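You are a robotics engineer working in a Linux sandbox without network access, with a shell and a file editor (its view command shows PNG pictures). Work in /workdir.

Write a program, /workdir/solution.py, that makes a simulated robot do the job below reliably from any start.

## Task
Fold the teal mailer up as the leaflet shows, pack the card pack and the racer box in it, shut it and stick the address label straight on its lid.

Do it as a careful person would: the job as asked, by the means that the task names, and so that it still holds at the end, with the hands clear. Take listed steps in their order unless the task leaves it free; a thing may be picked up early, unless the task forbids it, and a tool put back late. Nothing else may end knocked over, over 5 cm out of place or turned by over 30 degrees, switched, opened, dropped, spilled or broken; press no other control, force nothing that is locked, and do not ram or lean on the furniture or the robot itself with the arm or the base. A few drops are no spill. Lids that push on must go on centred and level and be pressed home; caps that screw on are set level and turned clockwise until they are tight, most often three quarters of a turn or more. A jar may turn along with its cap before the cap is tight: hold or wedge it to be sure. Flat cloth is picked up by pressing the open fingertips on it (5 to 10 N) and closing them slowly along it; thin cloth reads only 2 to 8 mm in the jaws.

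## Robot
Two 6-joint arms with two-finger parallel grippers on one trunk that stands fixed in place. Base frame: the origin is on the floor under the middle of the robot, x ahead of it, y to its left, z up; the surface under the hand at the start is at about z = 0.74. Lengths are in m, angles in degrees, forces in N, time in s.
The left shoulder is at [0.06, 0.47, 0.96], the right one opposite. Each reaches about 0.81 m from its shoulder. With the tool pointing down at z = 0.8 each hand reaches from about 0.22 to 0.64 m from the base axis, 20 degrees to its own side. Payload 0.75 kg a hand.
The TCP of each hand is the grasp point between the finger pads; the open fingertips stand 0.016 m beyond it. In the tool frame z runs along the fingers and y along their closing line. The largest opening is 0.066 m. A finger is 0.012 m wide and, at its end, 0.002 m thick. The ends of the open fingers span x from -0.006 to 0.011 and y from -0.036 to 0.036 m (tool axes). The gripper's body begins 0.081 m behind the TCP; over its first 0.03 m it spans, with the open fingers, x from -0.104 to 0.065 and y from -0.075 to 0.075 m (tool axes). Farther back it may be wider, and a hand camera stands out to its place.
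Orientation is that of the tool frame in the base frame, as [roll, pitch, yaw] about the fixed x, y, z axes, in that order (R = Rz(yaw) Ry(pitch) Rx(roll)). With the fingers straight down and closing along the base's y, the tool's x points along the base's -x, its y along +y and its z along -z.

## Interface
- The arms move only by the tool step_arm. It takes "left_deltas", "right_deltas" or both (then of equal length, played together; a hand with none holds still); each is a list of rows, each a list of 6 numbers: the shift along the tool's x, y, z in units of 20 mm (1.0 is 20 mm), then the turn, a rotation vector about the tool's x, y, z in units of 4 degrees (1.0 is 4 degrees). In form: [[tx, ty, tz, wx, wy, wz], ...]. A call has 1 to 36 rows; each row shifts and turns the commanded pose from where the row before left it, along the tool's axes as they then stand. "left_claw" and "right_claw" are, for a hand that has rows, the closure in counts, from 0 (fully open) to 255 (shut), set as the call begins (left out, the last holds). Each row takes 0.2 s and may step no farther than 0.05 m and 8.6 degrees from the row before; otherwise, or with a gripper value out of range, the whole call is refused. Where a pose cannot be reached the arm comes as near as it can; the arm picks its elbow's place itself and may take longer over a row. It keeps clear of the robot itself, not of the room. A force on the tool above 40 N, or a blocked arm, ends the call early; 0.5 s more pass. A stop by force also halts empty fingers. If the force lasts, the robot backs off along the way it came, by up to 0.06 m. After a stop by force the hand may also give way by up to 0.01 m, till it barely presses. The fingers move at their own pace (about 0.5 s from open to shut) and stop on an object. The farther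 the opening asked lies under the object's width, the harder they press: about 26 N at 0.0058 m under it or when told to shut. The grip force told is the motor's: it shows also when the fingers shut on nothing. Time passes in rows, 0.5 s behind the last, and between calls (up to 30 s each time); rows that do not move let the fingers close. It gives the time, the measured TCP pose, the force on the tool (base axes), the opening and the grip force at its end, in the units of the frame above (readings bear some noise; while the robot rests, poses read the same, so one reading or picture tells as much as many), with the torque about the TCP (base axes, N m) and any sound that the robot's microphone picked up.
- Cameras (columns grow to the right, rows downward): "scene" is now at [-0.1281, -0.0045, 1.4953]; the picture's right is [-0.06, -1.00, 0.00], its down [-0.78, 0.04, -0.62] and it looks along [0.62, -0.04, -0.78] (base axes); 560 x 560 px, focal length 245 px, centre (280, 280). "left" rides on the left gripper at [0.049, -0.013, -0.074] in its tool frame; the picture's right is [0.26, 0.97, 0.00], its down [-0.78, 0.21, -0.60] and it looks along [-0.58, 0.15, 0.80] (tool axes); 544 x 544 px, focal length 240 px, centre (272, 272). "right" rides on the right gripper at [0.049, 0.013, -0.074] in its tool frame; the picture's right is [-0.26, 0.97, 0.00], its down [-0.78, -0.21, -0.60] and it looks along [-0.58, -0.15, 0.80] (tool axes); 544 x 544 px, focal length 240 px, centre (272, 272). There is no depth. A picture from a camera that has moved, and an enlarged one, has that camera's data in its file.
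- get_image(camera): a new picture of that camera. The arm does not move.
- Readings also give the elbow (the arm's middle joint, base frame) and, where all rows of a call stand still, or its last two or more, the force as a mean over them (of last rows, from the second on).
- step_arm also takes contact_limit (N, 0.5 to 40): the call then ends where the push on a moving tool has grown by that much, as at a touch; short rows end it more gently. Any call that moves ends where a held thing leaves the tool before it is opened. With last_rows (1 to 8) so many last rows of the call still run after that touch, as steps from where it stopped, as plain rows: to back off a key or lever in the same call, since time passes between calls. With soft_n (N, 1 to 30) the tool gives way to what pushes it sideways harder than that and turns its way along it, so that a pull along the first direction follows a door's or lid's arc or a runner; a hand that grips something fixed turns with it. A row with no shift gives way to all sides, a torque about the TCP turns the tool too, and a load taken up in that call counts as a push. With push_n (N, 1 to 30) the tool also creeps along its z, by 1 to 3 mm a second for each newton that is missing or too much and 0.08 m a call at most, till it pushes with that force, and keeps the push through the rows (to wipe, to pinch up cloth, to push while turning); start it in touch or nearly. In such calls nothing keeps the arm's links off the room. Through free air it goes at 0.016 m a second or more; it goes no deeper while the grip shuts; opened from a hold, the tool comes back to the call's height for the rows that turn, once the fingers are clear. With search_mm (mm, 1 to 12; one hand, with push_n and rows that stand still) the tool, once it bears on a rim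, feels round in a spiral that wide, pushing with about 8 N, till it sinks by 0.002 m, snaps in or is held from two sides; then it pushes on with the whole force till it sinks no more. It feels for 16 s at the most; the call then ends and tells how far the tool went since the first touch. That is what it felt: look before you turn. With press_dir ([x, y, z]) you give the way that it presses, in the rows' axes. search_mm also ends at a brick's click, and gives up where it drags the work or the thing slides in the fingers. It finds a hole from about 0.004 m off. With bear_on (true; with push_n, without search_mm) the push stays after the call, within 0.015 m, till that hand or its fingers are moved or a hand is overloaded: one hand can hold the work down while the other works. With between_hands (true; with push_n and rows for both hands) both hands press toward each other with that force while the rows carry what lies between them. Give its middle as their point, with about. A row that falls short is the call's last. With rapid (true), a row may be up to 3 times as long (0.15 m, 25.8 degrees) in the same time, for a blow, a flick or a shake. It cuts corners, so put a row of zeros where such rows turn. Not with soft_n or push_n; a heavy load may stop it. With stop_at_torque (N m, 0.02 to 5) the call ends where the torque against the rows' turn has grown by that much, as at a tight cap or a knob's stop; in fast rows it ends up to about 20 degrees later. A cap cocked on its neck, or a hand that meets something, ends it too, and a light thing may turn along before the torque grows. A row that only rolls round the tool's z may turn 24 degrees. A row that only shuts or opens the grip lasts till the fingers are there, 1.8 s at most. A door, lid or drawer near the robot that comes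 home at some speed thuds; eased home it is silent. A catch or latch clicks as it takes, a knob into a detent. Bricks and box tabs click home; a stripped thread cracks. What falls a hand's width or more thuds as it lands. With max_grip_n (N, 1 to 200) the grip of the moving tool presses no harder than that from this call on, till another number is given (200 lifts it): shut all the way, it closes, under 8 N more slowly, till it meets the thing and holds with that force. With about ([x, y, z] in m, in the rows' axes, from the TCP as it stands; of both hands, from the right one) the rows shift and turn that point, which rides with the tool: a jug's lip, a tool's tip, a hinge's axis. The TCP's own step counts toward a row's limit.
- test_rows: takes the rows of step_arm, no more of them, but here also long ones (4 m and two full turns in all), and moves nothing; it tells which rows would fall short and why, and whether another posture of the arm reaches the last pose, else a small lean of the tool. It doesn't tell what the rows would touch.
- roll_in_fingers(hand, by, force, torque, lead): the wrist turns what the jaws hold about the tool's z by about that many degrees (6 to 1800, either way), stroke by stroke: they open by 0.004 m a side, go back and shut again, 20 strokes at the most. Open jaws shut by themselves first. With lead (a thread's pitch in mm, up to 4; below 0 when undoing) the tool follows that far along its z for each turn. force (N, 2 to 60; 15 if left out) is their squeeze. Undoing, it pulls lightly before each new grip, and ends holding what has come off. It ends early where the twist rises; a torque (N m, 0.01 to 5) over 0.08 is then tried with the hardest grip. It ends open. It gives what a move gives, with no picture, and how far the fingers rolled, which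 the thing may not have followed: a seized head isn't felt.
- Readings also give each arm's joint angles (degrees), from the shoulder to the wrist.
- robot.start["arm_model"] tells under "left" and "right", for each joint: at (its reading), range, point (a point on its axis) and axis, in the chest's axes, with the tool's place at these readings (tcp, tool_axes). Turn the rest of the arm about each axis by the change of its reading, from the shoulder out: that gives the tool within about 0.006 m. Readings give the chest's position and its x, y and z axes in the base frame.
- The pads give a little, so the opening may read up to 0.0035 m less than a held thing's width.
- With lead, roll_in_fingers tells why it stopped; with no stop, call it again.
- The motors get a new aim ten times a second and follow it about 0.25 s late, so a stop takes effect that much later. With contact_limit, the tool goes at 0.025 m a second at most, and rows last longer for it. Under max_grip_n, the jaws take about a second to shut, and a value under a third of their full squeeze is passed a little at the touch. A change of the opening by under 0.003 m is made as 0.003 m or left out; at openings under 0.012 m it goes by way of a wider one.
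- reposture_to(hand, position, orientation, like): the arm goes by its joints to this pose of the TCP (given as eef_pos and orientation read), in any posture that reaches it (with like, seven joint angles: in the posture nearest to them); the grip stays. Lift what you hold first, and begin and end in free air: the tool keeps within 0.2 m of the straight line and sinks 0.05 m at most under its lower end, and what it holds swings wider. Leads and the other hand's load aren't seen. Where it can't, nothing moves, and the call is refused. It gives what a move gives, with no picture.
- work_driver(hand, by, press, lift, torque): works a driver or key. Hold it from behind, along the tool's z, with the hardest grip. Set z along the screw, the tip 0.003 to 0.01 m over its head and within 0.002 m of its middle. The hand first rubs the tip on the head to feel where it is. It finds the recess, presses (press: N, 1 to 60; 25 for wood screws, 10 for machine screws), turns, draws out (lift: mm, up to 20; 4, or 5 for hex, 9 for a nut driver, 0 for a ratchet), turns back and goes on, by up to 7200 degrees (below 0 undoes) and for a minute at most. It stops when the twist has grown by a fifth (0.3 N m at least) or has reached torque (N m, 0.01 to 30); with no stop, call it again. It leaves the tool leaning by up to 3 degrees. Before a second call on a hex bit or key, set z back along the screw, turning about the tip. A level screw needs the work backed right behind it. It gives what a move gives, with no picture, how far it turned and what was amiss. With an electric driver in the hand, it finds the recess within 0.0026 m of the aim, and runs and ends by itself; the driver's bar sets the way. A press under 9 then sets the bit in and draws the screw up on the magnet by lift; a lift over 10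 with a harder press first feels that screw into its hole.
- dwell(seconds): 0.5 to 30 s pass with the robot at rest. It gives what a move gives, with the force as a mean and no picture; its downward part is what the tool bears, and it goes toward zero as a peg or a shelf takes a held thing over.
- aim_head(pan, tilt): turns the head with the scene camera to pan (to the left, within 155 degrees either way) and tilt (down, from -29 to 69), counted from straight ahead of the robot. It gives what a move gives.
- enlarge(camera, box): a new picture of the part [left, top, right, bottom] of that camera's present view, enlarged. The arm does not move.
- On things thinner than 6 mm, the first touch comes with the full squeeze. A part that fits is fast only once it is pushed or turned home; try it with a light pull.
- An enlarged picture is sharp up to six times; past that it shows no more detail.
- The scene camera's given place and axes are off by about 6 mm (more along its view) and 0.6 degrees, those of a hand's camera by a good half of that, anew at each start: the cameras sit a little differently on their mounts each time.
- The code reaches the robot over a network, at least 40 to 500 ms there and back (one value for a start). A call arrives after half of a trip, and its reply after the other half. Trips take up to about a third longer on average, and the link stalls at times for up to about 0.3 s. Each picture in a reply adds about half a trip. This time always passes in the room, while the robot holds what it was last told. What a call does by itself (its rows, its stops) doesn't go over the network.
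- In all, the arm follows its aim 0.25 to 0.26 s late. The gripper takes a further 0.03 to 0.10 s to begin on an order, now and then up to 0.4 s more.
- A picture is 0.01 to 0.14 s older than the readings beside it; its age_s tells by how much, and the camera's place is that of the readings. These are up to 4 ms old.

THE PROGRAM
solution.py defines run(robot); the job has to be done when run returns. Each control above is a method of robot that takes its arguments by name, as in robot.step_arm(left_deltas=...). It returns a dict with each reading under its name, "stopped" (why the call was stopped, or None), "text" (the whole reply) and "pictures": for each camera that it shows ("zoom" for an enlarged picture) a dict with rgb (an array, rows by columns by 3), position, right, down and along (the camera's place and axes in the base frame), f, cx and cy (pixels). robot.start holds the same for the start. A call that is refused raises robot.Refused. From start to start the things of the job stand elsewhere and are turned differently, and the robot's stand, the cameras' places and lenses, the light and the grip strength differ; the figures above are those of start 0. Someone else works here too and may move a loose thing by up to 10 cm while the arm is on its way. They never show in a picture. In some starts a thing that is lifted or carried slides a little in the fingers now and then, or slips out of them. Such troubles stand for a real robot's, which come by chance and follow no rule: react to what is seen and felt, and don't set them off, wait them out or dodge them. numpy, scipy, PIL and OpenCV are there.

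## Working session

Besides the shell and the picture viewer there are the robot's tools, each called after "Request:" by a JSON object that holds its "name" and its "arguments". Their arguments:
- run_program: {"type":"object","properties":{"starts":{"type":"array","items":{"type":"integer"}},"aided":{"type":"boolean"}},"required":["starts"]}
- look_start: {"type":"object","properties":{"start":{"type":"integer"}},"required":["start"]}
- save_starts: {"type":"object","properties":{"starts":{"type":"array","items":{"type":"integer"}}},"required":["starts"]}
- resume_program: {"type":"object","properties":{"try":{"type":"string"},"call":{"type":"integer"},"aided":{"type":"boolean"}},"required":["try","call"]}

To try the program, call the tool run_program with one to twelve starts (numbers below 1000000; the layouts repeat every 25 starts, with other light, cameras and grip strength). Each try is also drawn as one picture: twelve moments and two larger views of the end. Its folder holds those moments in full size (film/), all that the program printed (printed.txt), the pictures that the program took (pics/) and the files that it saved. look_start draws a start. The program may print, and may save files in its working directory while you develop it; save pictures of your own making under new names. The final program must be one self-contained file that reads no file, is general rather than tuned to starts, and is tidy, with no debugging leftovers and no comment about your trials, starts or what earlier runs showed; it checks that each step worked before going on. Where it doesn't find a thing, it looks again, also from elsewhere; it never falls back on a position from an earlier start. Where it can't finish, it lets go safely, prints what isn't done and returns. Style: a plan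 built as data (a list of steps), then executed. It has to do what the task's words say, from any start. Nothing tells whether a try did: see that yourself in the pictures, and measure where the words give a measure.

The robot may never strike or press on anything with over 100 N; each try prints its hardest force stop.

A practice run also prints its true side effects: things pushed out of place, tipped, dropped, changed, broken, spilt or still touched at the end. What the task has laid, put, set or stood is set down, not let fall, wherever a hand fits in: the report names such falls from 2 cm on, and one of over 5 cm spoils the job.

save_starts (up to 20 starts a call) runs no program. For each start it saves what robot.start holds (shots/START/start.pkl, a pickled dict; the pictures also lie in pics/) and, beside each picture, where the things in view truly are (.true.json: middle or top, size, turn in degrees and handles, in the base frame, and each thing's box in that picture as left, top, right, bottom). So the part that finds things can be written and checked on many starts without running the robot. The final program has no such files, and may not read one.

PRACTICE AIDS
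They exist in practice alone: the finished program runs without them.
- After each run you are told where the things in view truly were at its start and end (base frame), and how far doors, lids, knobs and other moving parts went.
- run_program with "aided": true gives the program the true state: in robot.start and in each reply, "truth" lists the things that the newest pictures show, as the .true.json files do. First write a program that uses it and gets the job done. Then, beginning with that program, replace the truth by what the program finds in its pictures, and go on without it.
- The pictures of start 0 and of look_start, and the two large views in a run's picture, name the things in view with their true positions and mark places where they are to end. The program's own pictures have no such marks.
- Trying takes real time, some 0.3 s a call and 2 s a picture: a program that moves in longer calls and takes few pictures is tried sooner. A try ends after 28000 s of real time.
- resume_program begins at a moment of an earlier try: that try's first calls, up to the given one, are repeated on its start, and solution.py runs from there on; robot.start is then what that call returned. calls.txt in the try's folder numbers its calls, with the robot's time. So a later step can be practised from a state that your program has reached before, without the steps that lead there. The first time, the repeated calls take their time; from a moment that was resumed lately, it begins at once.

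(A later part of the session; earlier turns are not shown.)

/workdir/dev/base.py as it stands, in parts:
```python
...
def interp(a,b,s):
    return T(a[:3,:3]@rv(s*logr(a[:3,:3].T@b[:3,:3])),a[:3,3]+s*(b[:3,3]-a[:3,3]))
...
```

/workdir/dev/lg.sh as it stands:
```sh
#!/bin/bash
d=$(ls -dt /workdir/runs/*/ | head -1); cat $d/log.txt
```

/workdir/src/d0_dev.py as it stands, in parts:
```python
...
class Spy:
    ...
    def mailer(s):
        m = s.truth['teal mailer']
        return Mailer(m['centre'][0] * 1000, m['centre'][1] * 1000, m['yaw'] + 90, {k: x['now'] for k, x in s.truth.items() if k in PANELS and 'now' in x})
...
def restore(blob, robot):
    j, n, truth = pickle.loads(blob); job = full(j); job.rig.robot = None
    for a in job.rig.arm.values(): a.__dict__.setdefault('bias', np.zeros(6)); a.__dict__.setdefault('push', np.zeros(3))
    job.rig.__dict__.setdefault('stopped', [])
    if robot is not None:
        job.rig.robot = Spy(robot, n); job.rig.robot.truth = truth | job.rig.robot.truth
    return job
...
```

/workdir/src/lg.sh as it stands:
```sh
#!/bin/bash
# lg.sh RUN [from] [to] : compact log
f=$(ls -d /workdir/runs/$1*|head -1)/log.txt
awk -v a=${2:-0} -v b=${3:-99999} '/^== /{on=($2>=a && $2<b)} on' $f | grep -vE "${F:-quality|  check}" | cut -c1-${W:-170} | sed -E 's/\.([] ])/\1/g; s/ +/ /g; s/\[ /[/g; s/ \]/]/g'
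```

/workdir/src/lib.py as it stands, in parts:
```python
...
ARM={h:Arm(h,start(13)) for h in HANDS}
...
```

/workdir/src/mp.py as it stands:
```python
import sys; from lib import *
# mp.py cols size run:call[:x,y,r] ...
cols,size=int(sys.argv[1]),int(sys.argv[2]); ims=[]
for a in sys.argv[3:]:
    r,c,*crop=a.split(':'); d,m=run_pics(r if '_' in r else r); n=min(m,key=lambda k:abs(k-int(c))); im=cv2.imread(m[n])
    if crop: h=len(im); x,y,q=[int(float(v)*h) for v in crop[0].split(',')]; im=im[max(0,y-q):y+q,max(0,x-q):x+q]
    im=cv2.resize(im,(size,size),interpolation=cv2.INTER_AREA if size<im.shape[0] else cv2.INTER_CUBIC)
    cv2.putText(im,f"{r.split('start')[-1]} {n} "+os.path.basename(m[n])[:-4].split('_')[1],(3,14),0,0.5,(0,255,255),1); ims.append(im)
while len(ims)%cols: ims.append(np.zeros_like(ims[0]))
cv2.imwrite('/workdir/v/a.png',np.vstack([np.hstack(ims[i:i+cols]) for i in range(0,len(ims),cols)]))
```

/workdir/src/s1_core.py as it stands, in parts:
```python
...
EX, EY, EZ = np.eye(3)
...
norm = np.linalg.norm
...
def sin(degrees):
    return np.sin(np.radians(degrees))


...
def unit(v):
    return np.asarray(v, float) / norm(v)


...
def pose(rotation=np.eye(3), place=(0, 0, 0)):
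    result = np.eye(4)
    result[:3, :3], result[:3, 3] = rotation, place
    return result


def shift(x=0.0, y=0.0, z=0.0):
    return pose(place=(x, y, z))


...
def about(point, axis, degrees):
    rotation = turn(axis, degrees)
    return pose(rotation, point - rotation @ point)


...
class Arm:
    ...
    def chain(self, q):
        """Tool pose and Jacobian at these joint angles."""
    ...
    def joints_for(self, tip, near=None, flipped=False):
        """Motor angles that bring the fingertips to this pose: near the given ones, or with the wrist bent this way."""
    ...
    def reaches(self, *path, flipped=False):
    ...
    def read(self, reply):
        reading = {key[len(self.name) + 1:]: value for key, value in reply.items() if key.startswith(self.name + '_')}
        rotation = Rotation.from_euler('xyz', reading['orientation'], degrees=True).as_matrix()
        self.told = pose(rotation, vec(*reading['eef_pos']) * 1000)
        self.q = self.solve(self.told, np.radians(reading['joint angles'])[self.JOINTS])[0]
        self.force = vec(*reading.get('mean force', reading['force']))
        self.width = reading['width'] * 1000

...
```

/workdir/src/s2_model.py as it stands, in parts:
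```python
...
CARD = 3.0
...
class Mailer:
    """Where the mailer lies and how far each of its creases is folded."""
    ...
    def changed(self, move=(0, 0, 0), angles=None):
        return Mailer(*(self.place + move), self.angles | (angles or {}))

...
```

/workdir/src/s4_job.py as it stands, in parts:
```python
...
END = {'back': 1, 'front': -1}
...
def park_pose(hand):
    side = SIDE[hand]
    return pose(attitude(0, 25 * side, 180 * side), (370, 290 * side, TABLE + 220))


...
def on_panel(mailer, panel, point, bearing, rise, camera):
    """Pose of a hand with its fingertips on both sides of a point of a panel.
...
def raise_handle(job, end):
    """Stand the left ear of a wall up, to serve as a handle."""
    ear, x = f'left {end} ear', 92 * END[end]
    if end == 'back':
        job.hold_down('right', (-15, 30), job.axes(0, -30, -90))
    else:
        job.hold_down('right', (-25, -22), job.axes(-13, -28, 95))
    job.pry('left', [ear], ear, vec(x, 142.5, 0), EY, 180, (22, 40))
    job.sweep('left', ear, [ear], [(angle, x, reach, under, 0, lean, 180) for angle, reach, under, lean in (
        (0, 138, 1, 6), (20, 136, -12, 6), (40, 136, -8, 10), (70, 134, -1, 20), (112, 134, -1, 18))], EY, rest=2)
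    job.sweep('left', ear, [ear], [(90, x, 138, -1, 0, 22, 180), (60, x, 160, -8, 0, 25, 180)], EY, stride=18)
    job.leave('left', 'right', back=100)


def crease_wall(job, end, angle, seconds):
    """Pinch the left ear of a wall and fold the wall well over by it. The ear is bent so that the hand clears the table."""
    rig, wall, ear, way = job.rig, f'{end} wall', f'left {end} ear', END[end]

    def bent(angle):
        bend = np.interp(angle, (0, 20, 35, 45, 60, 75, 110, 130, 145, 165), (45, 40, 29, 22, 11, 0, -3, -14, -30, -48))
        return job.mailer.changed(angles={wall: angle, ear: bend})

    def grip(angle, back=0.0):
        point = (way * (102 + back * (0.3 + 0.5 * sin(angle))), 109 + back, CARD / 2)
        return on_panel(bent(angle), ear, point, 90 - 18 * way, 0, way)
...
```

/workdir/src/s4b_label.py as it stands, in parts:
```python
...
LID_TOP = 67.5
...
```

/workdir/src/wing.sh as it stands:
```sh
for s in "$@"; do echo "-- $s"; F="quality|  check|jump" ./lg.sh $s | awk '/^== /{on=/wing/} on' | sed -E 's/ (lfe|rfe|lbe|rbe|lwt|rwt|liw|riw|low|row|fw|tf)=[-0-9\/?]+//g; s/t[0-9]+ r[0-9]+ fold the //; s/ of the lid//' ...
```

```bash
cd /workdir/src; python3 mp.py 4 380 085_33:812 085_33:817 085_33:819 085_33:824 085_33:855 085_33:860 085_33:834 085_33:853
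```

```text
(no output)
```

View /workdir/v/a.png

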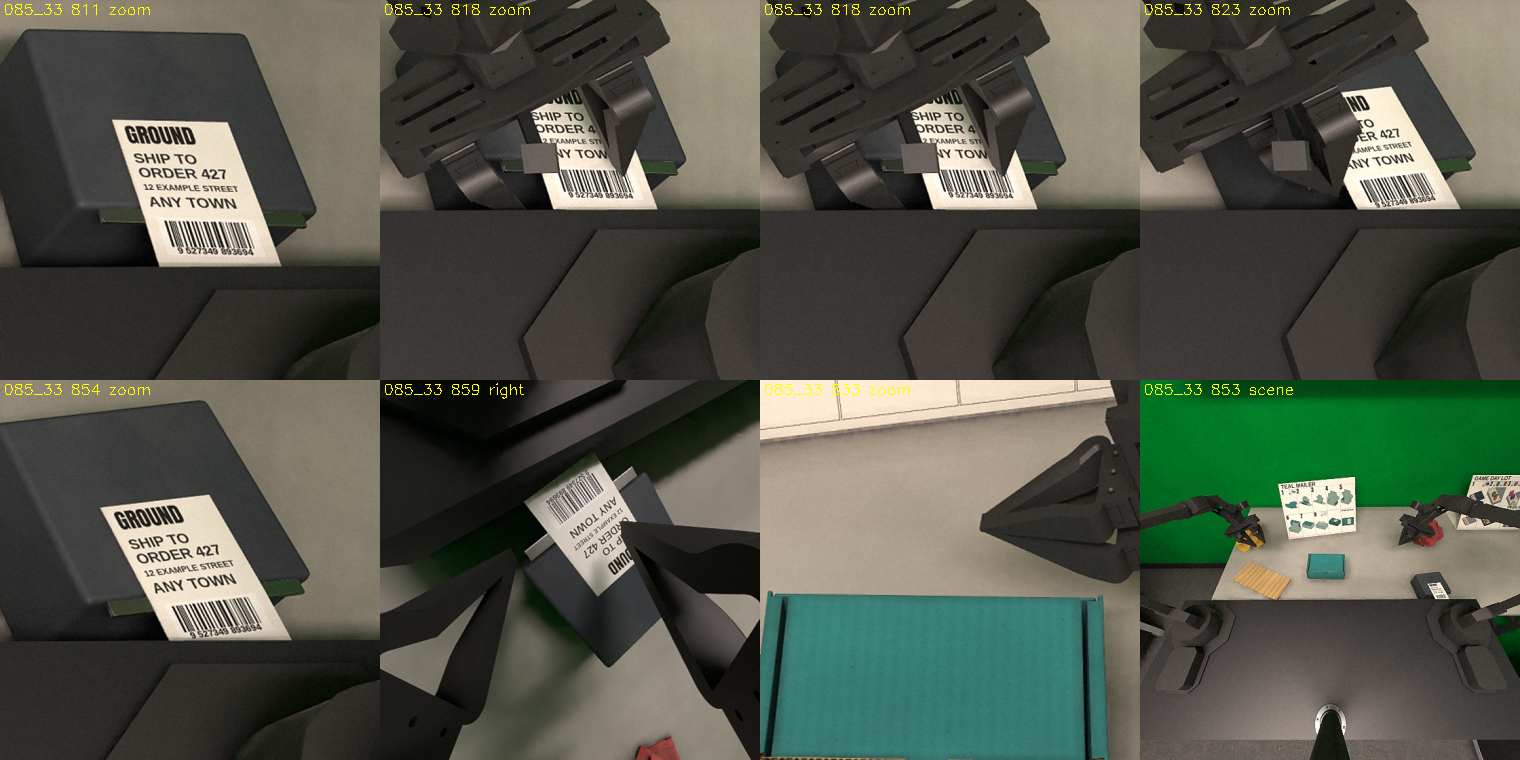

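```bash
cd /workdir/src; cat s2c_things.py; cat lib.py | head -80
```

```text
# ---------------------------------------------------------------- the goods and the label

LABEL = 'address label'
SIZES = {'card pack': (90, 56, 18), 'racer box': (95, 40, 22), LABEL: (83, 59, 0)}
HUES = {'card pack': (6, 31), 'racer box': (42, 64)}
FEEDER_TOP, BOARD = 75.0, 9.0
ON_THE_FLAT = np.eye(6)[[0, 1, 5]]


def outline_of(points):
    """The convex outline of points, seen from above."""
    return cv2.convexHull(np.float32(points[:, :2]))[:, 0]


class Block:
    """A box-shaped thing. Its frame lies in the middle of its underside, with X along its length."""

    def __init__(self, frame, size):
        self.frame, self.size = frame, vec(*size)

    @property
    def middle(self):
        return carry(self.frame, (0, 0, self.size[2] / 2))

    def corners(self, margin=0.0):
        signs = np.array(list(itertools.product((-1, 1), (-1, 1), (0, 1))))
        return carry(self.frame, signs * (*(self.size[:2] / 2 + margin), self.size[2]))


class Stencil:
    """Where a picture has the colour of a thing (1), has some other (-1) or is too dark or screened to tell (0)."""

    def __init__(self, picture, name, screen=None, on_dark=False):
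        self.picture = picture
        hue, strength, value = picture.hsv
        if name == LABEL:
            own = (strength < 0.3) & (value > 0.8 * np.percentile(value[strength < 0.3], 99.5))
        else:
            own = (HUES[name][0] < hue) & (hue < HUES[name][1]) & (strength > 0.66) & (value > 0.5 * picture.dim)
        other = (value > picture.dim) | (picture.tint > 0.25) | on_dark
        if screen is not None:
            eye, rays = picture.camera[:3, 3], picture.rays(np.argwhere(own[::4, ::4] | True)[:, ::-1] * 4.0 + 2)
            level = eye[2] + rays[:, 2] * np.minimum(screen.depth(eye, rays), 1e4)
            high = cv2.resize((level > TABLE + 26).reshape(own[::4, ::4].shape).astype(np.uint8), own.shape[::-1])
            other &= high == 0
        closed = cv2.morphologyEx(own.astype(np.uint8), cv2.MORPH_CLOSE, np.ones((3, 3)))
        contours = cv2.findContours(closed, cv2.RETR_EXTERNAL, cv2.CHAIN_APPROX_SIMPLE)[0]
        self.patches = [cv2.convexHull(contour)[:, 0] for contour in contours if cv2.contourArea(contour) > 20]
        for patch in self.patches if name != LABEL else []:
            cv2.fillConvexPoly(closed, patch, 1)
        own = binary_fill_holes(closed)
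        self.all, self.own = (np.pad(np.cumsum(layer, 1), ((0, 0), (1, 0))) for layer in (np.where(own, 1.0, -1.0 * other), 1.0 * own))

    def within(self, sums, points):
        """The total of a layer, given by its running sums, over the patch of the picture that these points span."""
        hull = cv2.convexHull(self.picture.pixels(points).astype(np.float32))[:, 0]
        sides = np.roll(hull, -1, 0) - hull
        x, y = np.moveaxis(hull + sides * np.linspace(0.0125, 0.9875, 40)[:, None, None], 2, 0)
        return map_coordinates(sums, [y - 0.5, np.clip(x, 0, len(sums))], order=1).mean(0) @ sides[:, 1]

    def match(self, block):
        """The better the colour fills the block's outline, and its top above all, and the less it spills, the higher."""
        corners = block.corners()
        if carry(inv(self.picture.camera), corners)[:, 2].min() < 15:
            return 0.0
        spill = self.within(self.own, block.corners(4)) - self.within(self.own, corners)
        return (self.within(self.all, corners) + self.within(self.all, corners[1::2])) / 2 - spill

    def area(self, block):
        corners = np.clip(self.picture.pixels(block.corners()), 0, len(self.all))
        return cv2.contourArea(cv2.convexHull(corners.astype(np.float32)))

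    def guesses(self, size, level):
        """Blocks of this size, lying at this level, that would explain one patch each."""
        eye = self.picture.camera[:3, 3]
        for patch in self.patches:
            rays = self.picture.rays(patch + 0.5)
            spots = eye + rays * (TABLE + level + 0.7 * size[2] - eye[2]) / np.minimum(rays[:, 2:], -0.05)
            (x, y), sides, angle = cv2.minAreaRect(spots[:, :2].astype(np.float32))
            if 0.45 < max(sides) / size[0] < 1.6 and 0.4 < min(sides) / (size[1] + size[2] / 2) < 1.7 and 150 < x < 750:
                for yaw in (angle, angle + 90):
                    yield Block(on_table(x, y, wrap(yaw, 180), level), size)

    def red_share(self, block):
        hue, strength, _ = self.picture.hsv
        mask = np.zeros(hue.shape, np.uint8)
        cv2.fillConvexPoly(mask, cv2.convexHull(self.picture.pixels(block.corners()).astype(np.int32)), 1)
        return (mask * (np.abs(wrap(hue)) < 20) * (strength > 0.6)).sum() / (mask.sum() + 1)


def fit_block(block, stencils, freedoms, step=4.0):
    """Move a block in these ways till it matches the pictures best. Returns it and how well it matches."""
    def varied(x):
        return Block(block.frame @ nudge(x @ freedoms), block.size)

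    area = 1 + sum(stencil.area(block) for stencil in stencils)
    x = np.zeros(len(freedoms))
    for size in (step, step / 4):
        result = minimize(lambda x: -sum(stencil.match(varied(x)) for stencil in stencils) / area, x, method='Nelder-Mead',
                          options={'initial_simplex': x + np.vstack([0 * x, size * np.eye(len(x))]), 'xatol': 0.1, 'fatol': 1})
        x = result.x
    return varied(x), -result.fun * area / (1 + sum(stencil.area(varied(x)) for stencil in stencils))


def fit_edges(block, picture, freedoms, reaches):
    """Move a block this far in these ways till its edges lie where a picture's colour changes, in shade and glare too.

    Returns the block and how much of its outline is seen.
    """
    layers = np.log(cv2.GaussianBlur(picture.rgb, (0, 0), 1.2) + 12).transpose(2, 0, 1)

    def varied(x):
        return Block(block.frame @ nudge(x @ freedoms), block.size)

    def contrast(x):
        pixels = picture.pixels(varied(x).corners())
        rims = (pixels[[1, 3, 7, 5]], cv2.convexHull(np.float32(pixels))[:, 0])
        starts, sides = np.vstack(rims), np.vstack([np.roll(rim, -1, 0) - rim for rim in rims])
        lengths = norm(sides, axis=1)
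        points = starts + sides * np.linspace(0.04, 0.96, 16)[:, None, None]
        line = points + sides[:, ::-1] * (1, -1) / lengths[:, None] * vec(-4.5, -1.5, 1.5, 4.5)[:, None, None, None]
        steps = np.diff([picture.sample(layer, line) for layer in layers], axis=1)
        change = np.nan_to_num(norm(steps[:, 1], axis=0) - norm(steps[:, 0] + steps[:, 2], axis=0) / 2).clip(0)
        return np.average((change / (change + 0.08)).mean(0), weights=lengths ** 0.5)

    def cost(x):
        return 0.02 * norm(x / reaches) - contrast(x)

    grid = itertools.product(*(np.arange(-reach, reach + 0.1, 2) for reach in reaches))
    results = [minimize(cost, x, method='Nelder-Mead', options={'initial_simplex': x + np.eye(4)[:, 1:], 'xatol': 0.1})
               for x in sorted(map(np.array, grid), key=cost)[:4]]
    best = min(results, key=lambda result: result.fun).x
    return varied(best), contrast(best)


def find_goods(name, pictures, mailer):
    """Search two or more pictures for one of the goods, which may lie flat or on its side."""
    length, width, height = SIZES[name]
    stencils = [Stencil(picture, name, mailer) for picture in pictures]
    best, most = None, 0.25
    for shape, level in ((SIZES[name], BOARD), ((length, height, width), 0)):
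        for guess in [guess for stencil in stencils for guess in stencil.guesses(shape, level)]:
            block, match = fit_block(guess, stencils, np.eye(6)[[0, 1, 2, 5]])
            match *= 1 if level else 0.7
            match *= 1 if name != 'racer box' or stencils[0].red_share(block) > 0.04 else 0.3 if level else 0.5
            if match > most and -8 < block.frame[2, 3] - TABLE < 75:
                best, most = block, match
    if best is None:
        raise Setback(f'the {name} is not in view')
    level = CARD if mailer.holds(best.middle) else BOARD if best.frame[2, 3] > TABLE + 4 else 0
    if abs(best.frame[2, 3] - TABLE - level) < 7:
        best = fit_block(Block(at_level(best.frame, level), best.size), stencils, ON_THE_FLAT, 2)[0]
    best.score = most  # dev
    return best


def feeder_corners(label):
    return carry(label.frame, [(-17.5, 59, 0), (-17.5, -59, 0), (101, -59, 0), (101, 59, 0)])


def find_label(picture):
    """Search a picture for the white label on the dark top of its feeder. Its X points away from its free end."""
    cell, size = 3.0, 81
    x, y = np.meshgrid(np.arange(30, 690, cell), np.arange(-800, 300, cell), indexing='ij')
    spots = picture.pixels(np.stack([x, y, np.full_like(x, TABLE + FEEDER_TOP)], -1))
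    light = np.nan_to_num(Picture.sample(picture.rgb.min(2), spots), nan=picture.dim) / picture.dim
    light = cv2.morphologyEx(np.minimum(light, 2.5).astype(np.float32), cv2.MORPH_CLOSE, np.ones((3, 3)))
    light[np.nan_to_num(Picture.sample(picture.hsv[1], spots)) > 0.55] = 1
    best, most = None, 0.7
    for yaw in range(-90, 91, 6):
        label, shape = Block(on_table(0, 0, yaw), SIZES[LABEL]), np.zeros((size, size), np.float32)
        for corners, sign in ((feeder_corners(label), -1), (label.corners(), 1)):
            cv2.fillConvexPoly(shape, cv2.convexHull(np.round(corners[:, 1::-1] / cell + size // 2).astype(np.int32)), sign)
        shape /= np.where(shape > 0, (shape > 0).sum(), (shape < 0).sum())
        score = cv2.matchTemplate(light, shape, cv2.TM_CCORR)
        i, j = np.unravel_index(score.argmax(), score.shape)
        if score[i, j] > most:
            best, most = Block(on_table(x[i + size // 2, 0], y[0, j + size // 2], yaw, FEEDER_TOP), SIZES[LABEL]), score[i, j]
    if best is None:
        raise Setback('the label is not in view')
    best.score = most  # dev
    return best


def find_board(picture):
    """The outline on the table of the tan board that the goods lie on."""
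    cell = 4.0
    x, y = np.meshgrid(np.arange(150, 750, cell), np.arange(-100, 800, cell), indexing='ij')
    hue, strength, _ = picture.hsv
    tan = ((22 < hue) & (hue < 48) & (0.3 < strength) & (strength < 0.62)).astype(np.float32)
    tan = Picture.sample(tan, picture.pixels(np.stack([x, y, np.full_like(x, TABLE + BOARD)], -1)), 0) > 0.5
    tan = cv2.morphologyEx(tan.astype(np.uint8), cv2.MORPH_OPEN, np.ones((3, 3)))
    patches, sizes = cv2.connectedComponentsWithStats(cv2.morphologyEx(tan, cv2.MORPH_CLOSE, np.ones((5, 5))))[1:3]
    board = (patches > 0) & (sizes[patches, cv2.CC_STAT_AREA] * cell ** 2 > 4000)
    if not board.any():
        raise Setback('the board is not in view')
    return outline_of(np.column_stack([x[board], y[board]]))
import os,glob; os.environ['OFFLINE']='1'
for f in sorted(glob.glob('/workdir/src/s[0-9]*.py'))+['/workdir/src/d0_dev.py']: exec(compile(open(f).read(),f,'exec'))
def start(s): return pickle.load(open(f'/workdir/shots/{s}/start.pkl','rb'))
import json
def things(s,cam='scene'): return {x['name']:x for x in json.load(open(f'/workdir/shots/{s}/pics/000_{cam}.true.json'))['things']}
def true_mailer(s):
    t=things(s)['teal mailer']; return Mailer(t['centre'][0]*1000,t['centre'][1]*1000,t['yaw']+90)
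from scipy.optimize import nnls
def box(x,y,z): return np.array([[a,b,c] for a in x for b in y for c in z],float)
def mailer_parts(m): return {n:carry(f,[[x,y,z] for x,y in p.corners for z in (0,3)]) for f,(n,p) in zip(m.frames(),PANELS.items())}
def hand_parts(G,w,h):
    f=np.vstack([box((-a,a),(i,o),(z,)) for z,a,i,o in ((0,5.5,0,2.5),(-57,24,4,25),(-70,28,5,26),(-97,21,7,26))])+[0,w/2,0]; s=-13 if h=='left' else 13
    P={'f+':f,'f-':f*[1,-1,1],'rail':box((-22,22),(-75,75),(-97,-122)),'cube':box((22,62),(s-13,s+13),(-88,-112)),'d405':box((-115,-40),(-22,22),(-113,-160)),
       'motor':box((-40,15),(-20,20),(-122,-155)),'wrist':box((-28,28),(-28,28),(-155,-235))}
    return {k:carry(G,v) for k,v in P.items()}
def cdist(a,b):
    ca,cb=a.mean(0),b.mean(0); lo=norm(ca-cb)-norm(a-ca,axis=1).max()-norm(b-cb,axis=1).max()
    if lo>50: return lo
    Mx=np.zeros((5,len(a)+len(b))); Mx[:3]=np.vstack([a-ca,ca-b]).T/1000; Mx[3,:len(a)]=30; Mx[4,len(a):]=30
    return nnls(Mx,[0,0,0,30,30],maxiter=2000)[1]*1000
PLATFORM=box((-300,178),(-700,700),(770,833))
ARM={h:Arm(h,start(13)) for h in HANDS}
def short(n): return ''.join(x[0] for x in n.split()) if ' ' in n else n
def gaps(m,hands,extra={},thr=12,ik=True):
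    Pm=mailer_parts(m); H={h:hand_parts(G,w,h) for h,(G,w) in hands.items()}; out={}
    for h,(G,w) in hands.items():
        if ik:
            a=ARM[h]
            try:
                q=a.joints_for(G); mg=np.degrees(np.minimum(q-a.limits[:,0],a.limits[:,1]-q))
                if mg.min()<6: out[f'{h[0]} IK{mg.argmin()}']=mg.min()
                fr=np.eye(4); pt=[]
                for ax,p,an in zip(a.axes,a.points,q-a.zero):
                    pt.append(carry(fr,p)); fr=fr@about(p,ax,np.degrees(an))
                H[h]['arm']=np.vstack([box(*[(-25,25)]*3)+pt[4],box(*[(-30,30)]*3)+pt[2]])
            except Setback: out[h[0]+' IK']=-1
        for k,v in H[h].items():
            if k[0]!='f': out[f'{h[0]}.{k}-table']=v[:,2].min()-740
            for n,p in {**Pm,'platform':PLATFORM,**extra}.items(): out[f"{h[0]}.{k}-{short(n)}"]=cdist(v,p)
    if len(H)==2:
        for k,v in H['left'].items():
            for n,p in H['right'].items(): out[f'l.{k}-r.{n}']=cdist(v,p)
    return {k:round(v) for k,v in out.items() if v<thr or 'IK' in k}
def draw(m,hands,name='/workdir/v/b.png',extra={},size=420,span=520):
    """three orthographic views"""
    from scipy.spatial import ConvexHull
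    parts=[(v,(160,150,20)) for v in mailer_parts(m).values()]+[(v,(0,120,230)) for v in extra.values()]
    for h,(G,w) in hands.items(): parts+=[(v,(60,60,200) if h=='left' else (60,60,60)) for v in hand_parts(G,w,h).values()]
    ims=[]; c=carry(m.frame,(20,0,0))
    for A_ in (np.array([[0,-1,0],[-1,0,0]]),np.array([[0,-1,0],[0,0,-1]]),np.array([[1,0,0],[0,0,-1]])):
        im=np.full((size,size,3),255,np.uint8); o=c+(0,0,span*.35*(A_[1,2]!=0))
        for v,col in parts:
            p=((v-o)@A_.T*size/span+size/2); cv2.polylines(im,[cv2.convexHull((p*16).astype(np.int32))],True,col,1,cv2.LINE_AA,4)
        ims.append(im)
    im=np.hstack(ims)
    if name: cv2.imwrite(name,im)
    return im
def optimise(f,x0,sig,n=600,seed=0):
    """maximise f by a small evolution strategy"""
    rg=np.random.default_rng(seed); x=np.array(x0,float); sig=np.array(sig,float); best=(f(x),x.copy()); s=sig.copy()
    for g in range(n//20):
        X=x+s*rg.standard_normal((20,len(x))); v=np.array([f(a) for a in X]); i=np.argsort(-v)[:5]
        if v[i[0]]>best[0]: best=(v[i[0]],X[i[0]].copy())
        s=0.7*s+0.3*np.sqrt(((X[i]-x)**2).mean(0)); x=X[i].mean(0)
    return best
class DryRig(Rig):
    """kinematic stand-in that reports reach and clearance"""
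    def __init__(s,job,thr=6):
        s.job=job; s.arm={h:Arm(h,start(13)) for h in HANDS}; s.thr=thr; s.heard=''; s.n=0; s.extra={}; s.skip=(); s.frames=[]; s.robot=None
        for h in HANDS: s.anchor(h,park_pose(h))
    def anchor(s,h,tip,flipped=False):
        a=s.arm[h]; a.q=a.joints_for(tip,flipped=flipped); a.goal=tip; a.synced=True
    def settle(s,*a,**k): pass
    def grip(s,h,w,**k): s.arm[h].width=w
    def move(s,goals,stride=25.0,width=None,force=None,free=False,rest=1,**o):
        goals={h:g if isinstance(g,list) else [g] for h,g in goals.items()}
        ways=s.in_step({h:s.arm[h].goal for h in goals},goals,20,8); out={}
        for h,w in (width or {}).items(): s.arm[h].width=w
        for i in range(1,len(next(iter(ways.values())))):
            for h in ways:
```

```bash
cd /workdir/src; for s in 29 34 41; do echo "#### $s"; awk '/take the label/{on=1} on' ../runs/085_start$s/log.txt | grep -E "pinch|thing|snap|look|==" | cut -c1-170 | sed -E 's/\.([] ])/\1/g; s/ +/ /g; s/\[ /[/g; s/ \]/]/g'; done; grep -E "^look|^==" ../runs/085_start39/log.txt | grep -oE "^look [0-9]+|^== [0-9]+ .*| l=[-0-9/?]+" | sed -E 's/ t[0-9]+ r[0-9]+//' | tr '\n' ' ' | sed 's/==/\n/g' | tail -22 | cut -c1-120
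```

```text
#### 29
== 761 t1407 r1963 take the label off its feeder #0.0
 thing 763 addre [252 -368 815] 6 err [1.9 -0.5 0] -0.6
pinch 0 False [19, 4, 19, 33, 20]
 thing 769 addre [251 -366 815] 7 err [1.5 1.2 0] 0.3 0.68 [1.71 0.81]
 snap 771 [0.254, -0.364, 0.816] -84.0 0 [226 -365 811] [4 -4 -2]
 snap 776 [0.255, -0.363, 0.826] -84.0 0 [222 -381 821] [1 9 13]
 snap 779 [0.249, -0.372, 0.914] -62.0 60 [220 -379 935] [1 -0 -6]
== 780 t1434 r2000 lay the label on the lid #0.0
 thing 784 addre [392 3 888] -1 err [-4.2 2.3 6.3] -3.9 0.83 [-6.02 -1.57 0] [-7.69 4.55 4.29]
 thing 788 addre [399 5 888] -4 err [-3.6 2.2 3.9] -0.9 0.86 [0.54 0.24 0] [-7.83 -0.15 -1.19]
 thing 793 addre [397 4 887] -2 err [-4.4 2.1 4.9] -1.5 0.86 [-0.89 -0.68 -0] [-9.13 0.35 0.74]
 snap 800 [0.407, 0.023, 0.814] -91.0 13 [372 9 813] [1 2 4]
look 813 [399 17 -3] [-4 -2 0] l=85/92 tf=89 low=88 lw=90 row=89 rw=90
 thing 814 addre [402 17 808] 0 err [-1.1 0.7 1.5] 0.2 0.98
== 814 t1480 r2107 press the label down #0.0
 thing 815 addre [402 17 808] 0 err [-1.1 0.7 1.5] 0.2 0.98
look 869 [398 17 -3] [-5 -2 0] l=91 tf=87 low=88 lw=90 row=89 rw=90
#### 34
== 790 t1321 r1827 take the label off its feeder #0.0
 thing 792 addre [365 -410 815] -28 err [-0.1 -0.4 0] 0.0
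pinch 0 False [61, 129, 156, 92, 149]
 thing 799 addre [365 -408 815] -28 err [0.4 1.1 0] 0.3 0.61 [1.61 0.29]
 snap 801 [0.364, -0.408, 0.815] -118.0 0 [341 -394 811] [-6 -0 4]
 snap 806 [0.366, -0.411, 0.827] -120.0 0 [332 -405 821] [2 4 8]
 snap 809 [0.358, -0.412, 0.918] -107.0 52 [333 -402 936] [2 0 -6]
== 810 t1346 r1866 lay the label on the lid #0.0
 thing 815 addre [390 1 888] -2 err [-2.7 1.8 2.6] -2.2 0.78 [-5.01 -2.25 0] [3.87 4.88 1.6]
 thing 819 addre [396 3 888] -2 err [-1.7 1 1.1] -0.6 0.81 [0.54 -0.15 -0.01] [3.1 0.8 0.7]
 snap 826 [0.397, 0.019, 0.813] -91.0 17 [368 8 811] [1 2 4]
look 839 [395 16 -2] [1 -1 -0] l=85/92 tf=90 low=89 lwt=90/81 liw=90/98 lw=88 row=89 rw=89
 thing 840 addre [399 16 808] 1 err [1.4 0.4 0.5] 0.4 0.99
== 840 t1384 r1957 press the label down #0.0
 thing 841 addre [399 16 808] 1 err [1.4 0.5 0.5] 0.4 0.99
look 892 [395 16 -2] [1 -1 -0] l=86/92 tf=90 low=88 lwt=90/81 liw=90/98 lw=88 row=90 rw=89
#### 41
== 822 t1748 r2346 take the label off its feeder #0.0
 thing 824 addre [283 -431 815] 27 err [3 -0.5 0] -0.2
pinch 0 False [58, 11, 16, 66, 29]
 thing 829 addre [283 -430 815] 28 err [2.9 0.6 0] 0.3 0.65 [1.12 0.55]
 snap 831 [0.277, -0.432, 0.815] -63.0 0 [260 -443 809] [5 -6 -3]
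 snap 836 [0.277, -0.427, 0.827] -63.0 0 [261 -454 821] [-8 6 16]
 snap 839 [0.274, -0.438, 0.917] -48.0 53 [259 -453 935] [0 -0 -5]
== 840 t1780 r2386 lay the label on the lid #0.0
 thing 846 addre [386 7 887] 3 err [-1.9 1.8 2.3] -3.0 0.86 [-4.98 -0.38 -0] [1.93 5.33 4.62]
 thing 850 addre [392 7 888] 0 err [-1.7 1.9 0.8] -0.9 0.84 [0.6 -0.01 -0] [2.25 -0.3 -0.03]
 snap 856 [0.39, 0.022, 0.816] -89.0 22 [363 11 813] [2 2 2]
look 869 [391 20 0] [3 2 0] l=91 low=88 lw=90 row=90 rwt=90/83 riw=90/97 rw=91
 thing 870 addre [391 20 808] 3 err [-2.3 1.4 1.5] -0.4 0.97
== 870 t1830 r2487 press the label down #0.0
 thing 871 addre [391 20 808] 3 err [-2.4 1.4 1.5] -0.4 0.97
look 915 [393 17 0] [5 -1 0] l=91 low=88 lw=90 row=90 rwt=90/83 riw=90/97 rw=91
 273 slide the mailer into place for the front wall #2.0 look 288  l=-13 
 288 raise the left front ear as a handle #0.0 look 320  l=-13 
 320 fold the front wall #0.0 look 344  l=-13 
 344 slide the mailer into place for the left side #0.0 look 361  l=-14 
 361 fold the left ears in #0.0 look 388  l=-14 
 388 roll the left side wall over the ears till its tabs click #0.0 look 443  l=-14/-11 
 443 press the left side wall home #0.0 look 456  l=-14/-11 
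 456 slide the mailer into place for the right side #0.0 look 473  l=-13/-11 
 473 fold the right ears in #0.0 look 501  l=-13 
 501 roll the right side wall over the ears till its tabs click #0.0 look 558  l=-12 
 558 press the right side wall home #0.0 look 570  l=-12 
 570 slide the mailer into place for the packing #0.0 look 587  l=-12 
 587 pack the card pack #0.0 look 619  l=-12 
 622 pack the racer box #0.0 look 653  l=-12 
 656 slide the mailer into place for the lid #0.0 look 672  l=-12 
 672 fold the tuck flap #0.0 look 698  l=-11 
 698 fold the left wing of the lid #0.0 look 736  l=-8 
 736 fold the right wing of the lid #0.0 look 774  l=-8 
 774 shut the lid #0.0 look 779  l=-9? 
 779 shut the lid #1.0 look 784  l=-9? 
 784 shut the lid #2.0 look 789  l=-9? 
 789 shut the lid #3.0 look 794  l=-9? 
```

```bash
cd /workdir/src; F="quality|check|jump" ./lg.sh 085_start39 145 290 | cut -c1-170; cat > t1.py <<'E'
from lib import *
import sys
for r in ('085_27','085_29','085_34','085_41','085_28','085_37'):
    print(r, sorted(int(f.split('_')[-1][:-4]) for f in glob.glob(f"/workdir/runs/{r.replace('_','_start')}*/ck_*.pkl"))[-6:])
E
python3 t1.py; sed -n 80,140p lib.py
```

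```text
== 149 t232 r295 fold the back wall #0.0
 say 154 lbe=54 at [297 -35 2] tip [97.1 115.9 23.2] F [-6 6 4] w 44.0
 say 158 lbe=-10 bw=127 at [285 -34 -3] tip [210.5 -251.9 -166.6] F [2 1 -2] w 0.0
look 167 [309 -42 11] [-2 2 0] fw=5/1 bw=64 lbe=9 liw=6/1
== 167 t268 r339 slide the mailer into place for the back wall #0.0
 shove right 66.0 [290 -61 744] [395 -37 11]
 behind [15 -11.44] [-1.62 2.32 -0.77]
look 182 [396 -34 13] [-2 2 1] bw=59 lbe=10
== 182 t290 r366 slide the mailer into place for the back wall #1.0
 shove right 0 [504 -220 740] [382 -32 0]
 behind [-2.95 0.85] [-0.68 1.46 -0.66]
look 197 [379 -28 1] [-2 2 1] bw=60 lbe=9?
== 197 t310 r391 slide the mailer into place for the back wall #2.0
 shove right 66.0 [357 -43 744] [395 -37 1]
 behind [14.36 -9.53] [5.81 -6.47 -0.65]
look 212 [392 -31 2] [-2 2 1] bw=59 lbe=9
== 212 t331 r418 fold the back wall #0.0
 say 217 lbe=9 bw=60 at [394 -33 1] tip [100.5 110.1 24.7] F [-8 5 6] w 44.0
thumb 7 [7.51 -0.53 6.92]
thumb 9 [6.69 -0.36 4.91]
thumb 11 [5.91 -0.43 3.53]
thumb 13 [5.48 -0.14 2.64]
thumb 15 [4.99 -0.28 2.5]
thumb 17 [4.55 -0.51 2.25]
thumb 19 [3.93 -0.67 1.6]
 say 231 lbe=-48 bw=155 rbe=-54 at [390 -34 1] tip [107.3 -22.8 -1.6] F [-0 -1 31] w 0.0
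look 243 [378 -25 -7] [-2 2 0] bw=92 lbe=7 rbe=-30
== 243 t389 r505 slide the mailer into place for the front wall #0.0
 shove right 66.0 [354 -37 745] [415 -37 -7]
 behind [15 -12.01] [-3.56 5.53 -0.67]
look 258 [418 -35 -2] [-2 3 0] bw=87 lbe=7 rbe=-30
== 258 t413 r532 slide the mailer into place for the front wall #1.0
 shove right 0 [475 -243 740] [407 -31 -12]
 behind [-2.67 0.59] [-0.23 0.43 -0.63]
look 273 [398 -1 -16] [-2 2 1] bw=80 l=-13 lbe=6? rbe=-29 rw=-4
== 273 t432 r550 slide the mailer into place for the front wall #2.0
 shove left 66.0 [381 19 745] [415 -37 -16]
 behind [-0.81 -3] [-1.97 -0.44 0.35]
look 288 [419 -37 -16] [-3 2 0] bw=80 l=-13 lbe=6 rbe=-30 rw=-7/-3
== 288 t452 r573 raise the left front ear as a handle #0.0
 say 304 lfe=22 bw=79 rbe=-29 lbe=6 at [422 -38 -16] tip [-95.5 142.5 -1.5] F [0 5 -6] w 66.0
 say 306 lfe=5 bw=79 rbe=-29 lbe=6 at [422 -38 -16] tip [-93.9 146.4 -3.9] F [-5 5 4] w 66.0
 say 309 lfe=53 bw=79 rbe=-29 lbe=6 at [422 -38 -16] tip [-94.3 138.8 -3.5] F [0 2 -6] w 66.0
 say 311 lfe=24 bw=79 rbe=-29 lbe=6 at [422 -38 -16] tip [-96.8 142.1 -22.5] F [-1 -0 6] w 66.0
 say 313 lfe=110 bw=79 rbe=-29 l=-13 at [422 -38 -16] tip [-93.4 133.9 -1.4] F [-7 10 1] w 66.0
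 say 315 lfe=56 bw=79 rbe=-29 lbe=6 at [422 -38 -16] tip [-94.9 161 -3.8] F [10 -9 -4] w 66.0
look 320 [420 -36 -16] [-2 2 0] bw=80 l=-13 lfe=56 lbe=6 rbe=-30 rw=-7/-3
085_27 [203, 218, 247, 261, 275, 289]
085_29 [680, 716, 761, 780, 814, 869]
085_34 [706, 745, 790, 810, 840, 892]
085_41 [739, 776, 822, 840, 870, 915]
085_28 [724, 771, 791, 798, 805, 812]
085_37 [787, 834, 853, 860, 867, 874]
            for h in ways:
                a=s.arm[h]; q=a.joints_for(ways[h][i],a.q); j=np.degrees(np.abs(q-a.q).max()); a.q=q; a.goal=ways[h][i]
                mg=np.degrees(np.minimum(q-a.limits[:,0],a.limits[:,1]-q))
                if mg.min()<8: out[f'{h[0]}.IK{mg.argmin()}']=min(out.get(f'{h[0]}.IK{mg.argmin()}',99),round(mg.min()))
                if j>25: out[f'{h[0]}.jump']=round(j)
            for k,v in gaps(s.job.mailer,{h:(a.goal,a.width) for h,a in s.arm.items()},s.extra,30,False).items():
                two='-r.' in k
                if (v<s.thr or two and v<25) and not any(k[2]=='f' and k.endswith('-'+x) for x in s.skip): out[k]=min(out.get(k,99),v)
        s.n+=1; s.frames.append((s.job.mailer,{h:(a.goal,a.width) for h,a in s.arm.items()}))
        if out: print(s.n,' '.join(f'{k}={v}' for k,v in out.items()))
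def dry(m,thr=6):
    j=object.__new__(Job); j.mailer=m; j.rig=DryRig(j,thr); j.look=lambda *a,**k:None; j.say=lambda *a,**k:None; return j
def worst(m,hands,skip=(),extra={}):
    g=gaps(m,hands,extra,thr=60)
    g={k:(-50 if v<0 else v*2) if 'IK' in k else v-20*('-r.' in k) for k,v in g.items() if not any(k[2]=='f' and k.endswith('-'+x) for x in skip)}
    k=min(g,key=g.get) if g else None
    return (g[k],k) if g else (60,None)
DryRig.call=lambda *a,**k:None
def judge(states,skip=(),extra={},show=False):
    """worst clearance over successive states, with joint continuity"""
    q={}; out=[]
    for m,H in states:
        g=gaps(m,H,extra,thr=60,ik=False)
        g={k:v-15*('-r.' in k) for k,v in g.items() if not any(k[2]=='f' and k.endswith('-'+x) for x in skip)}
        for h,(G,w) in H.items():
            a=ARM[h]
            try:
                q[h]=a.joints_for(G,q.get(h)); mg=np.degrees(np.minimum(q[h]-a.limits[:,0],a.limits[:,1]-q[h])); g[f'{h[0]}.IK{mg.argmin()}']=round(mg.min()); g[h[0]+'.sing']=round(abs(np.degrees(q[h][4])))
                a.joints_for(shift(12,-12*SIDE[h],0)@G,q[h])
            except Setback: g[h[0]+'.IK']=-40
        k=min(g,key=g.get); out.append((g[k],k))
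    if show: print(out)
    v=np.array([v for v,k in out]); return v.min()+0.02*np.minimum(v,25).sum()
def best(f,x0s,sig,skip,n=240,cost=lambda x:0,extra={}):
    for x0 in x0s:
        b=optimise(lambda x:judge(f(x),skip,extra)-cost(x),x0,sig,n); print(np.round(b[1]),end=' '); judge(f(b[1]),skip,extra,True)
class IKRig(DryRig):
    """reach only: worst joint margin, least wrist bend, worst jump"""
    def move(s,goals,stride=25.0,width=None,force=None,free=False,rest=1,**o):
        goals={h:g if isinstance(g,list) else [g] for h,g in goals.items()}
        ways=s.in_step({h:s.arm[h].goal for h in goals},goals,40,12)
        for h in ways:
            a=s.arm[h]
            for t in ways[h][1:]:
                q=a.joints_for(t,a.q); a.q=q; a.goal=t
                mg=np.degrees(np.minimum(q-a.limits[:,0],a.limits[:,1]-q))
                if mg.min()<s.mg[0]: s.mg=(mg.min(),h[0]+str(mg.argmin()))
                if t[2,3]<TABLE+150: s.sing=min(s.sing,abs(np.degrees(q[4])))
def reach(f,m):
    j=dry(m); j.rig.__class__=IKRig; j.rig.mg=(99,''); j.rig.sing=99
    try: f(j)
    except Setback as e: return 'X'+str(e)[4]+str(e).split('reach')[-1].replace(' ','').replace('.',' ')
    return f'{j.rig.mg[0]:.0f}{j.rig.mg[1]}/{j.rig.sing:.0f}'
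def layout(s):
    t=things(s); l=t['address label']; y=l['yaw']; c=vec(*l['centre'][:2])*1000+42*vec(cos(y+90),sin(y+90))
    F=carry(on_table(*c,y),box((-60,60),(-59,59),(0,77)))
    a,b=(vec(*t[k]['centre'][:2])*1000 for k in ('card pack','racer box')); yb=t['card pack']['yaw']-3
    B=carry(on_table(*(a+b)/2,yb),box((-65,65),(-135,135),(0,9)))
    I=[carry(on_table(*a,t['card pack']['yaw']),box((-28,28),(-45,45),(9,27))),carry(on_table(*b,t['racer box']['yaw']),box((-47,47),(-20,20),(9,31)))]
    return F,B,I
TRAY={'back wall':89,'front wall':90}|{f'{h} {p}':90 for h in HANDS for p in ('front ear','back ear','outer wall','wall top','inner wall')}
```

```bash
cd /workdir/src; grep -n "def load_ck" -A6 lib.py; grep -n "def run_pics" -A8 lib.py; cat > t1.py <<'E'
from lib import *
for r,c in (('085_start28',791),('085_start37',853),('085_start29',780),('085_start33',828)):
    job=restore(open(f'/workdir/runs/{r}/ck_{c}.pkl','rb').read(),None); a=job.rig.arm['right']
    home = job.mailer.frame @ shift(1, 0, LID_TOP)
    def tilted(angle, x=0.0, y=0.0, z=0.0): return home @ shift(x, y, z) @ about(29.5 * EY, EX, -angle) @ job.grasp
    path=[tilted(35, z=120), tilted(20, y=-15, z=70), tilted(35), tilted(30, y=-35, z=-14)]
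    print(r,np.degrees(a.q).round(), [a.reaches(*path,flipped=f) for f in (False,True)])
    for f in (False,True):
        try:
            q=None
            for p in path: q=a.joints_for(p,q,f); print('   ',f,np.degrees(q).round())
        except Setback as e: print(e)
print(np.degrees(a.limits).round().T)
E
python3 t1.py; grep -l "reposture_to was refused" ../runs/08*/log.txt; grep -B6 "reposture_to was refused" ../runs/084_start47/log.txt | cut -c1-150; sed -n 140,160p ../runs/085_start33/calls.txt | cut -c1-200
```

```text
154:def load_ck(d,n): return restore(open(f'{d}/ck_{n}.pkl','rb').read(),None)
155-def hand_pic(f,arm):
156-    p=load_pic(f); q=arm.solve(p.camera@inv(arm.told_mount),arm.EASY)[0]; p.q=q; p.camera=arm.true_tool(q)@arm.mount; p.tip=arm.true_tool(q)@TIP; return p
157-import re
158-def thing_lines(d):
159-    ck=None
160-    for l in open(d+'/log.txt'):
144:def run_pics(run):
145-    d=sorted(glob.glob(f'/workdir/runs/'+run.replace('_start','_').replace('_','_start')+'*'))[0]
146-    calls=[l.split() for l in open(d+'/calls.txt') if l.split() and l.split()[0].isdigit()]
147-    pc=[int(c[0]) for c in calls if c[3] in('enlarge','get_image')]
148-    fs=[f for f in sorted(glob.glob(d+'/pics/*.png'),key=lambda f:int(os.path.basename(f).split('_')[0])) if not os.path.basename(f).startswith('000')]
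149-    return d,dict(zip(pc[::-1],fs[::-1]))
150-def load_pic(f,camera=None):
151-    j=json.load(open(f[:-4]+'.json')); j['rgb']=cv2.imread(f)[:,:,::-1]; p=Picture(j)
152-    if camera is not None: p.camera=camera
085_start28 [ 16.  -3. 115.  26.  62.   6.] [False, True]
the right hand cannot reach [431.   5. 952.]
    True [  38.   31.   80. -119.  -54.    5.]
    True [ 34.  38.  93. -89. -58. -33.]
    True [  38.   43.   85. -106.  -48.  -15.]
    True [ 34.  43.  93. -95. -52. -32.]
085_start37 [ 16.  -2. 113.  26.  67.   6.] [False, True]
the right hand cannot reach [425.   8. 952.]
    True [  38.   32.   79. -118.  -51.    4.]
    True [ 34.  38.  92. -89. -54. -32.]
    True [  38.   44.   83. -106.  -45.  -15.]
    True [ 34.  44.  91. -95. -49. -31.]
085_start29 [ 15.  -3. 114.  30.  63.   1.] [True, True]
    False [ 48.  18. 102.  75.  23.  -8.]
    False [ 43.  27. 115. 130.  40. -65.]
    False [ 48.  32. 106. 116.  24. -52.]
    False [ 43.  33. 115. 129.  35. -69.]
    True [  48.   18.  102. -105.  -27.  172.]
    True [ 43.  27. 115. -50. -44. 115.]
    True [ 48.  32. 106. -64. -27. 128.]
    True [ 43.  33. 115. -51. -39. 111.]
085_start33 [ 14.  -4. 115.  32.  65.   5.] [False, True]
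the right hand cannot reach [427.  11. 952.]
    True [  41.   25.   91. -109.  -34.   -1.]
    True [ 36.  32. 104. -63. -44. -50.]
    True [ 41.  38.  96. -81. -30. -33.]
    True [ 36.  38. 104. -67. -38. -52.]
[[-175. -104.    2. -175. -105. -175.]
 [ 175.   70.  178.  175.  126.  175.]]
../runs/084_start47/log.txt
../runs/085_start28/log.txt
../runs/085_start33/log.txt
../runs/085_start37/log.txt
look 350 [423. -38. -13.] [4. 3. 0.] bw=86 lfe=57 lbe=5 rbe=-26
== 350 t544 r591 fold the front wall #0.0
  check 0.0 0.0 245 245
  say 355 lfe=56 lbe=6 bw=86 at [419. -41. -13.] tip [-99.  117.2  23.9] F [-4.  5.  5.] w 43.7
thumb 7 [-3.66  3.18 -0.73]
  say 362 lfe=-42 fw=151 lbe=6 rfe=-39 bw=85 rbe=-25 at [434. -39. -13.] tip [-101.2  -24.     1. ] F [-6. -6. 12.] w 0.0
SETBACK reposture_to was refused: it found no way there; nothing moved
140 278.4 s enlarge
141 280.4 s step_arm
142 282.4 s step_arm
143 282.7 s enlarge
144 284.8 s step_arm
145 292.7 s step_arm
146 296.6 s dwell
147 297.0 s enlarge
148 301.3 s step_arm
149 304.0 s step_arm
150 306.7 s step_arm
151 308.7 s step_arm
152 310.5 s step_arm
153 314.3 s reposture_to
154 315.6 s step_arm
155 317.0 s step_arm
156 317.4 s enlarge
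157 318.0 s get_image
158 318.6 s get_image
159 323.1 s step_arm
160 323.5 s enlarge
```

```bash
cd /workdir/src; cat > t1.py <<'E'
from lib import *
a=ARM['right']
def st(a,q0,q1):
    P=np.array([a.chain(q0+s*(q1-q0))[0][:3,3] for s in np.linspace(0,1,21)]); u=unit(P[-1]-P[0]); d=P-P[0]; t=np.clip(d@u,0,norm(P[-1]-P[0]))
    return 'stray',norm(d-t[:,None]*u,axis=1).max().round(),'sink',(min(P[0,2],P[-1,2])-P[:,2].min()).round()
print(st(a,np.radians([16,-3,115,26,62,6]),np.radians([38,31,80,-119,-54,5])))
print(st(a,np.radians([16,-2,113,26,67,6]),np.radians([38,32,79,-118,-51,4])))
print('ok',st(a,np.radians([14,-4,115,32,65,5]),np.radians([41,25,91,-109,-34,-1])))
a=ARM['left']
qp=a.joints_for(park_pose('left'))
for end,place in (('back',(297,0,0)),('back',(297,-45,5)),('back',(395,0,0)),('front',(415,0,-12)),('front',(425,-40,-13))):
  for now in (0,60,90):
    m=Mailer(*place); wall, ear, way =f'{end} wall', f'left {end} ear', END[end]
    def grip(angle, back=0.0):
        bend = np.interp(angle, (0, 20, 35, 45, 60, 75, 110, 130, 145, 165), (45, 40, 29, 22, 11, 0, -3, -14, -30, -48))
        point = (way * (102 + back * (0.3 + 0.5 * sin(angle))), 109 + back, CARD / 2)
        return on_panel(m.changed(angles={wall: angle, ear: bend}), ear, point, 90 - 18 * way, 0, way)
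    q=a.joints_for(grip(now,120),flipped=True); q2=a.joints_for(pose(grip(now)[:3,:3],park_pose('left')[:3,3]),flipped=True)
    print(end,place,now,np.degrees(q).round(),st(a,qp,q),np.degrees(q2).round(),st(a,q2,qp))
E
python3 t1.py | sed 's/np.float64//g'
```

```text
('stray', (215.0), 'sink', (4.0))
('stray', (219.0), 'sink', (2.0))
ok ('stray', (182.0), 'sink', (9.0))
back (297, 0, 0) 0 [  17.   37.   90. -129.  -71.  164.] ('stray', (230.0), 'sink', (0.0)) [   5.   11.  107. -135.  -85.  164.] ('stray', (236.0), 'sink', (6.0))
back (297, 0, 0) 60 [  7.  25. 123. -95. -68.  66.] ('stray', (195.0), 'sink', (0.0)) [  -4.    7.  127. -108.  -78.   79.] ('stray', (212.0), 'sink', (15.0))
back (297, 0, 0) 90 [  7.  21. 131. -94. -71.  29.] ('stray', (185.0), 'sink', (0.0)) [  -4.    9.  127. -107.  -81.   44.] ('stray', (215.0), 'sink', (16.0))
back (297, -45, 5) 0 [  22.   34.   96. -124.  -63.  166.] ('stray', (216.0), 'sink', (0.0)) [   5.    9.  110. -134.  -81.  166.] ('stray', (231.0), 'sink', (6.0))
back (297, -45, 5) 60 [ 15.  22. 129. -83. -62.  62.] ('stray', (170.0), 'sink', (0.0)) [  -4.    5.  131. -104.  -74.   78.] ('stray', (206.0), 'sink', (16.0))
back (297, -45, 5) 90 [ 17.  18. 137. -79. -65.  25.] ('stray', (154.0), 'sink', (2.0)) [  -4.    7.  131. -103.  -77.   44.] ('stray', (208.0), 'sink', (18.0))Traceback (most recent call last):
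  File "/workdir/src/t1.py", line 18, in <module>
    q=a.joints_for(grip(now,120),flipped=True); q2=a.joints_for(pose(grip(now)[:3,:3],park_pose('left')[:3,3]),flipped=True)
  File "/workdir/src/s1_core.py", line 206, in joints_for
    raise Setback(f'the {self.name} hand cannot reach {tip[:3, 3].round()}')
lib.Setback: the left hand cannot reach [533. 188. 840.]
```

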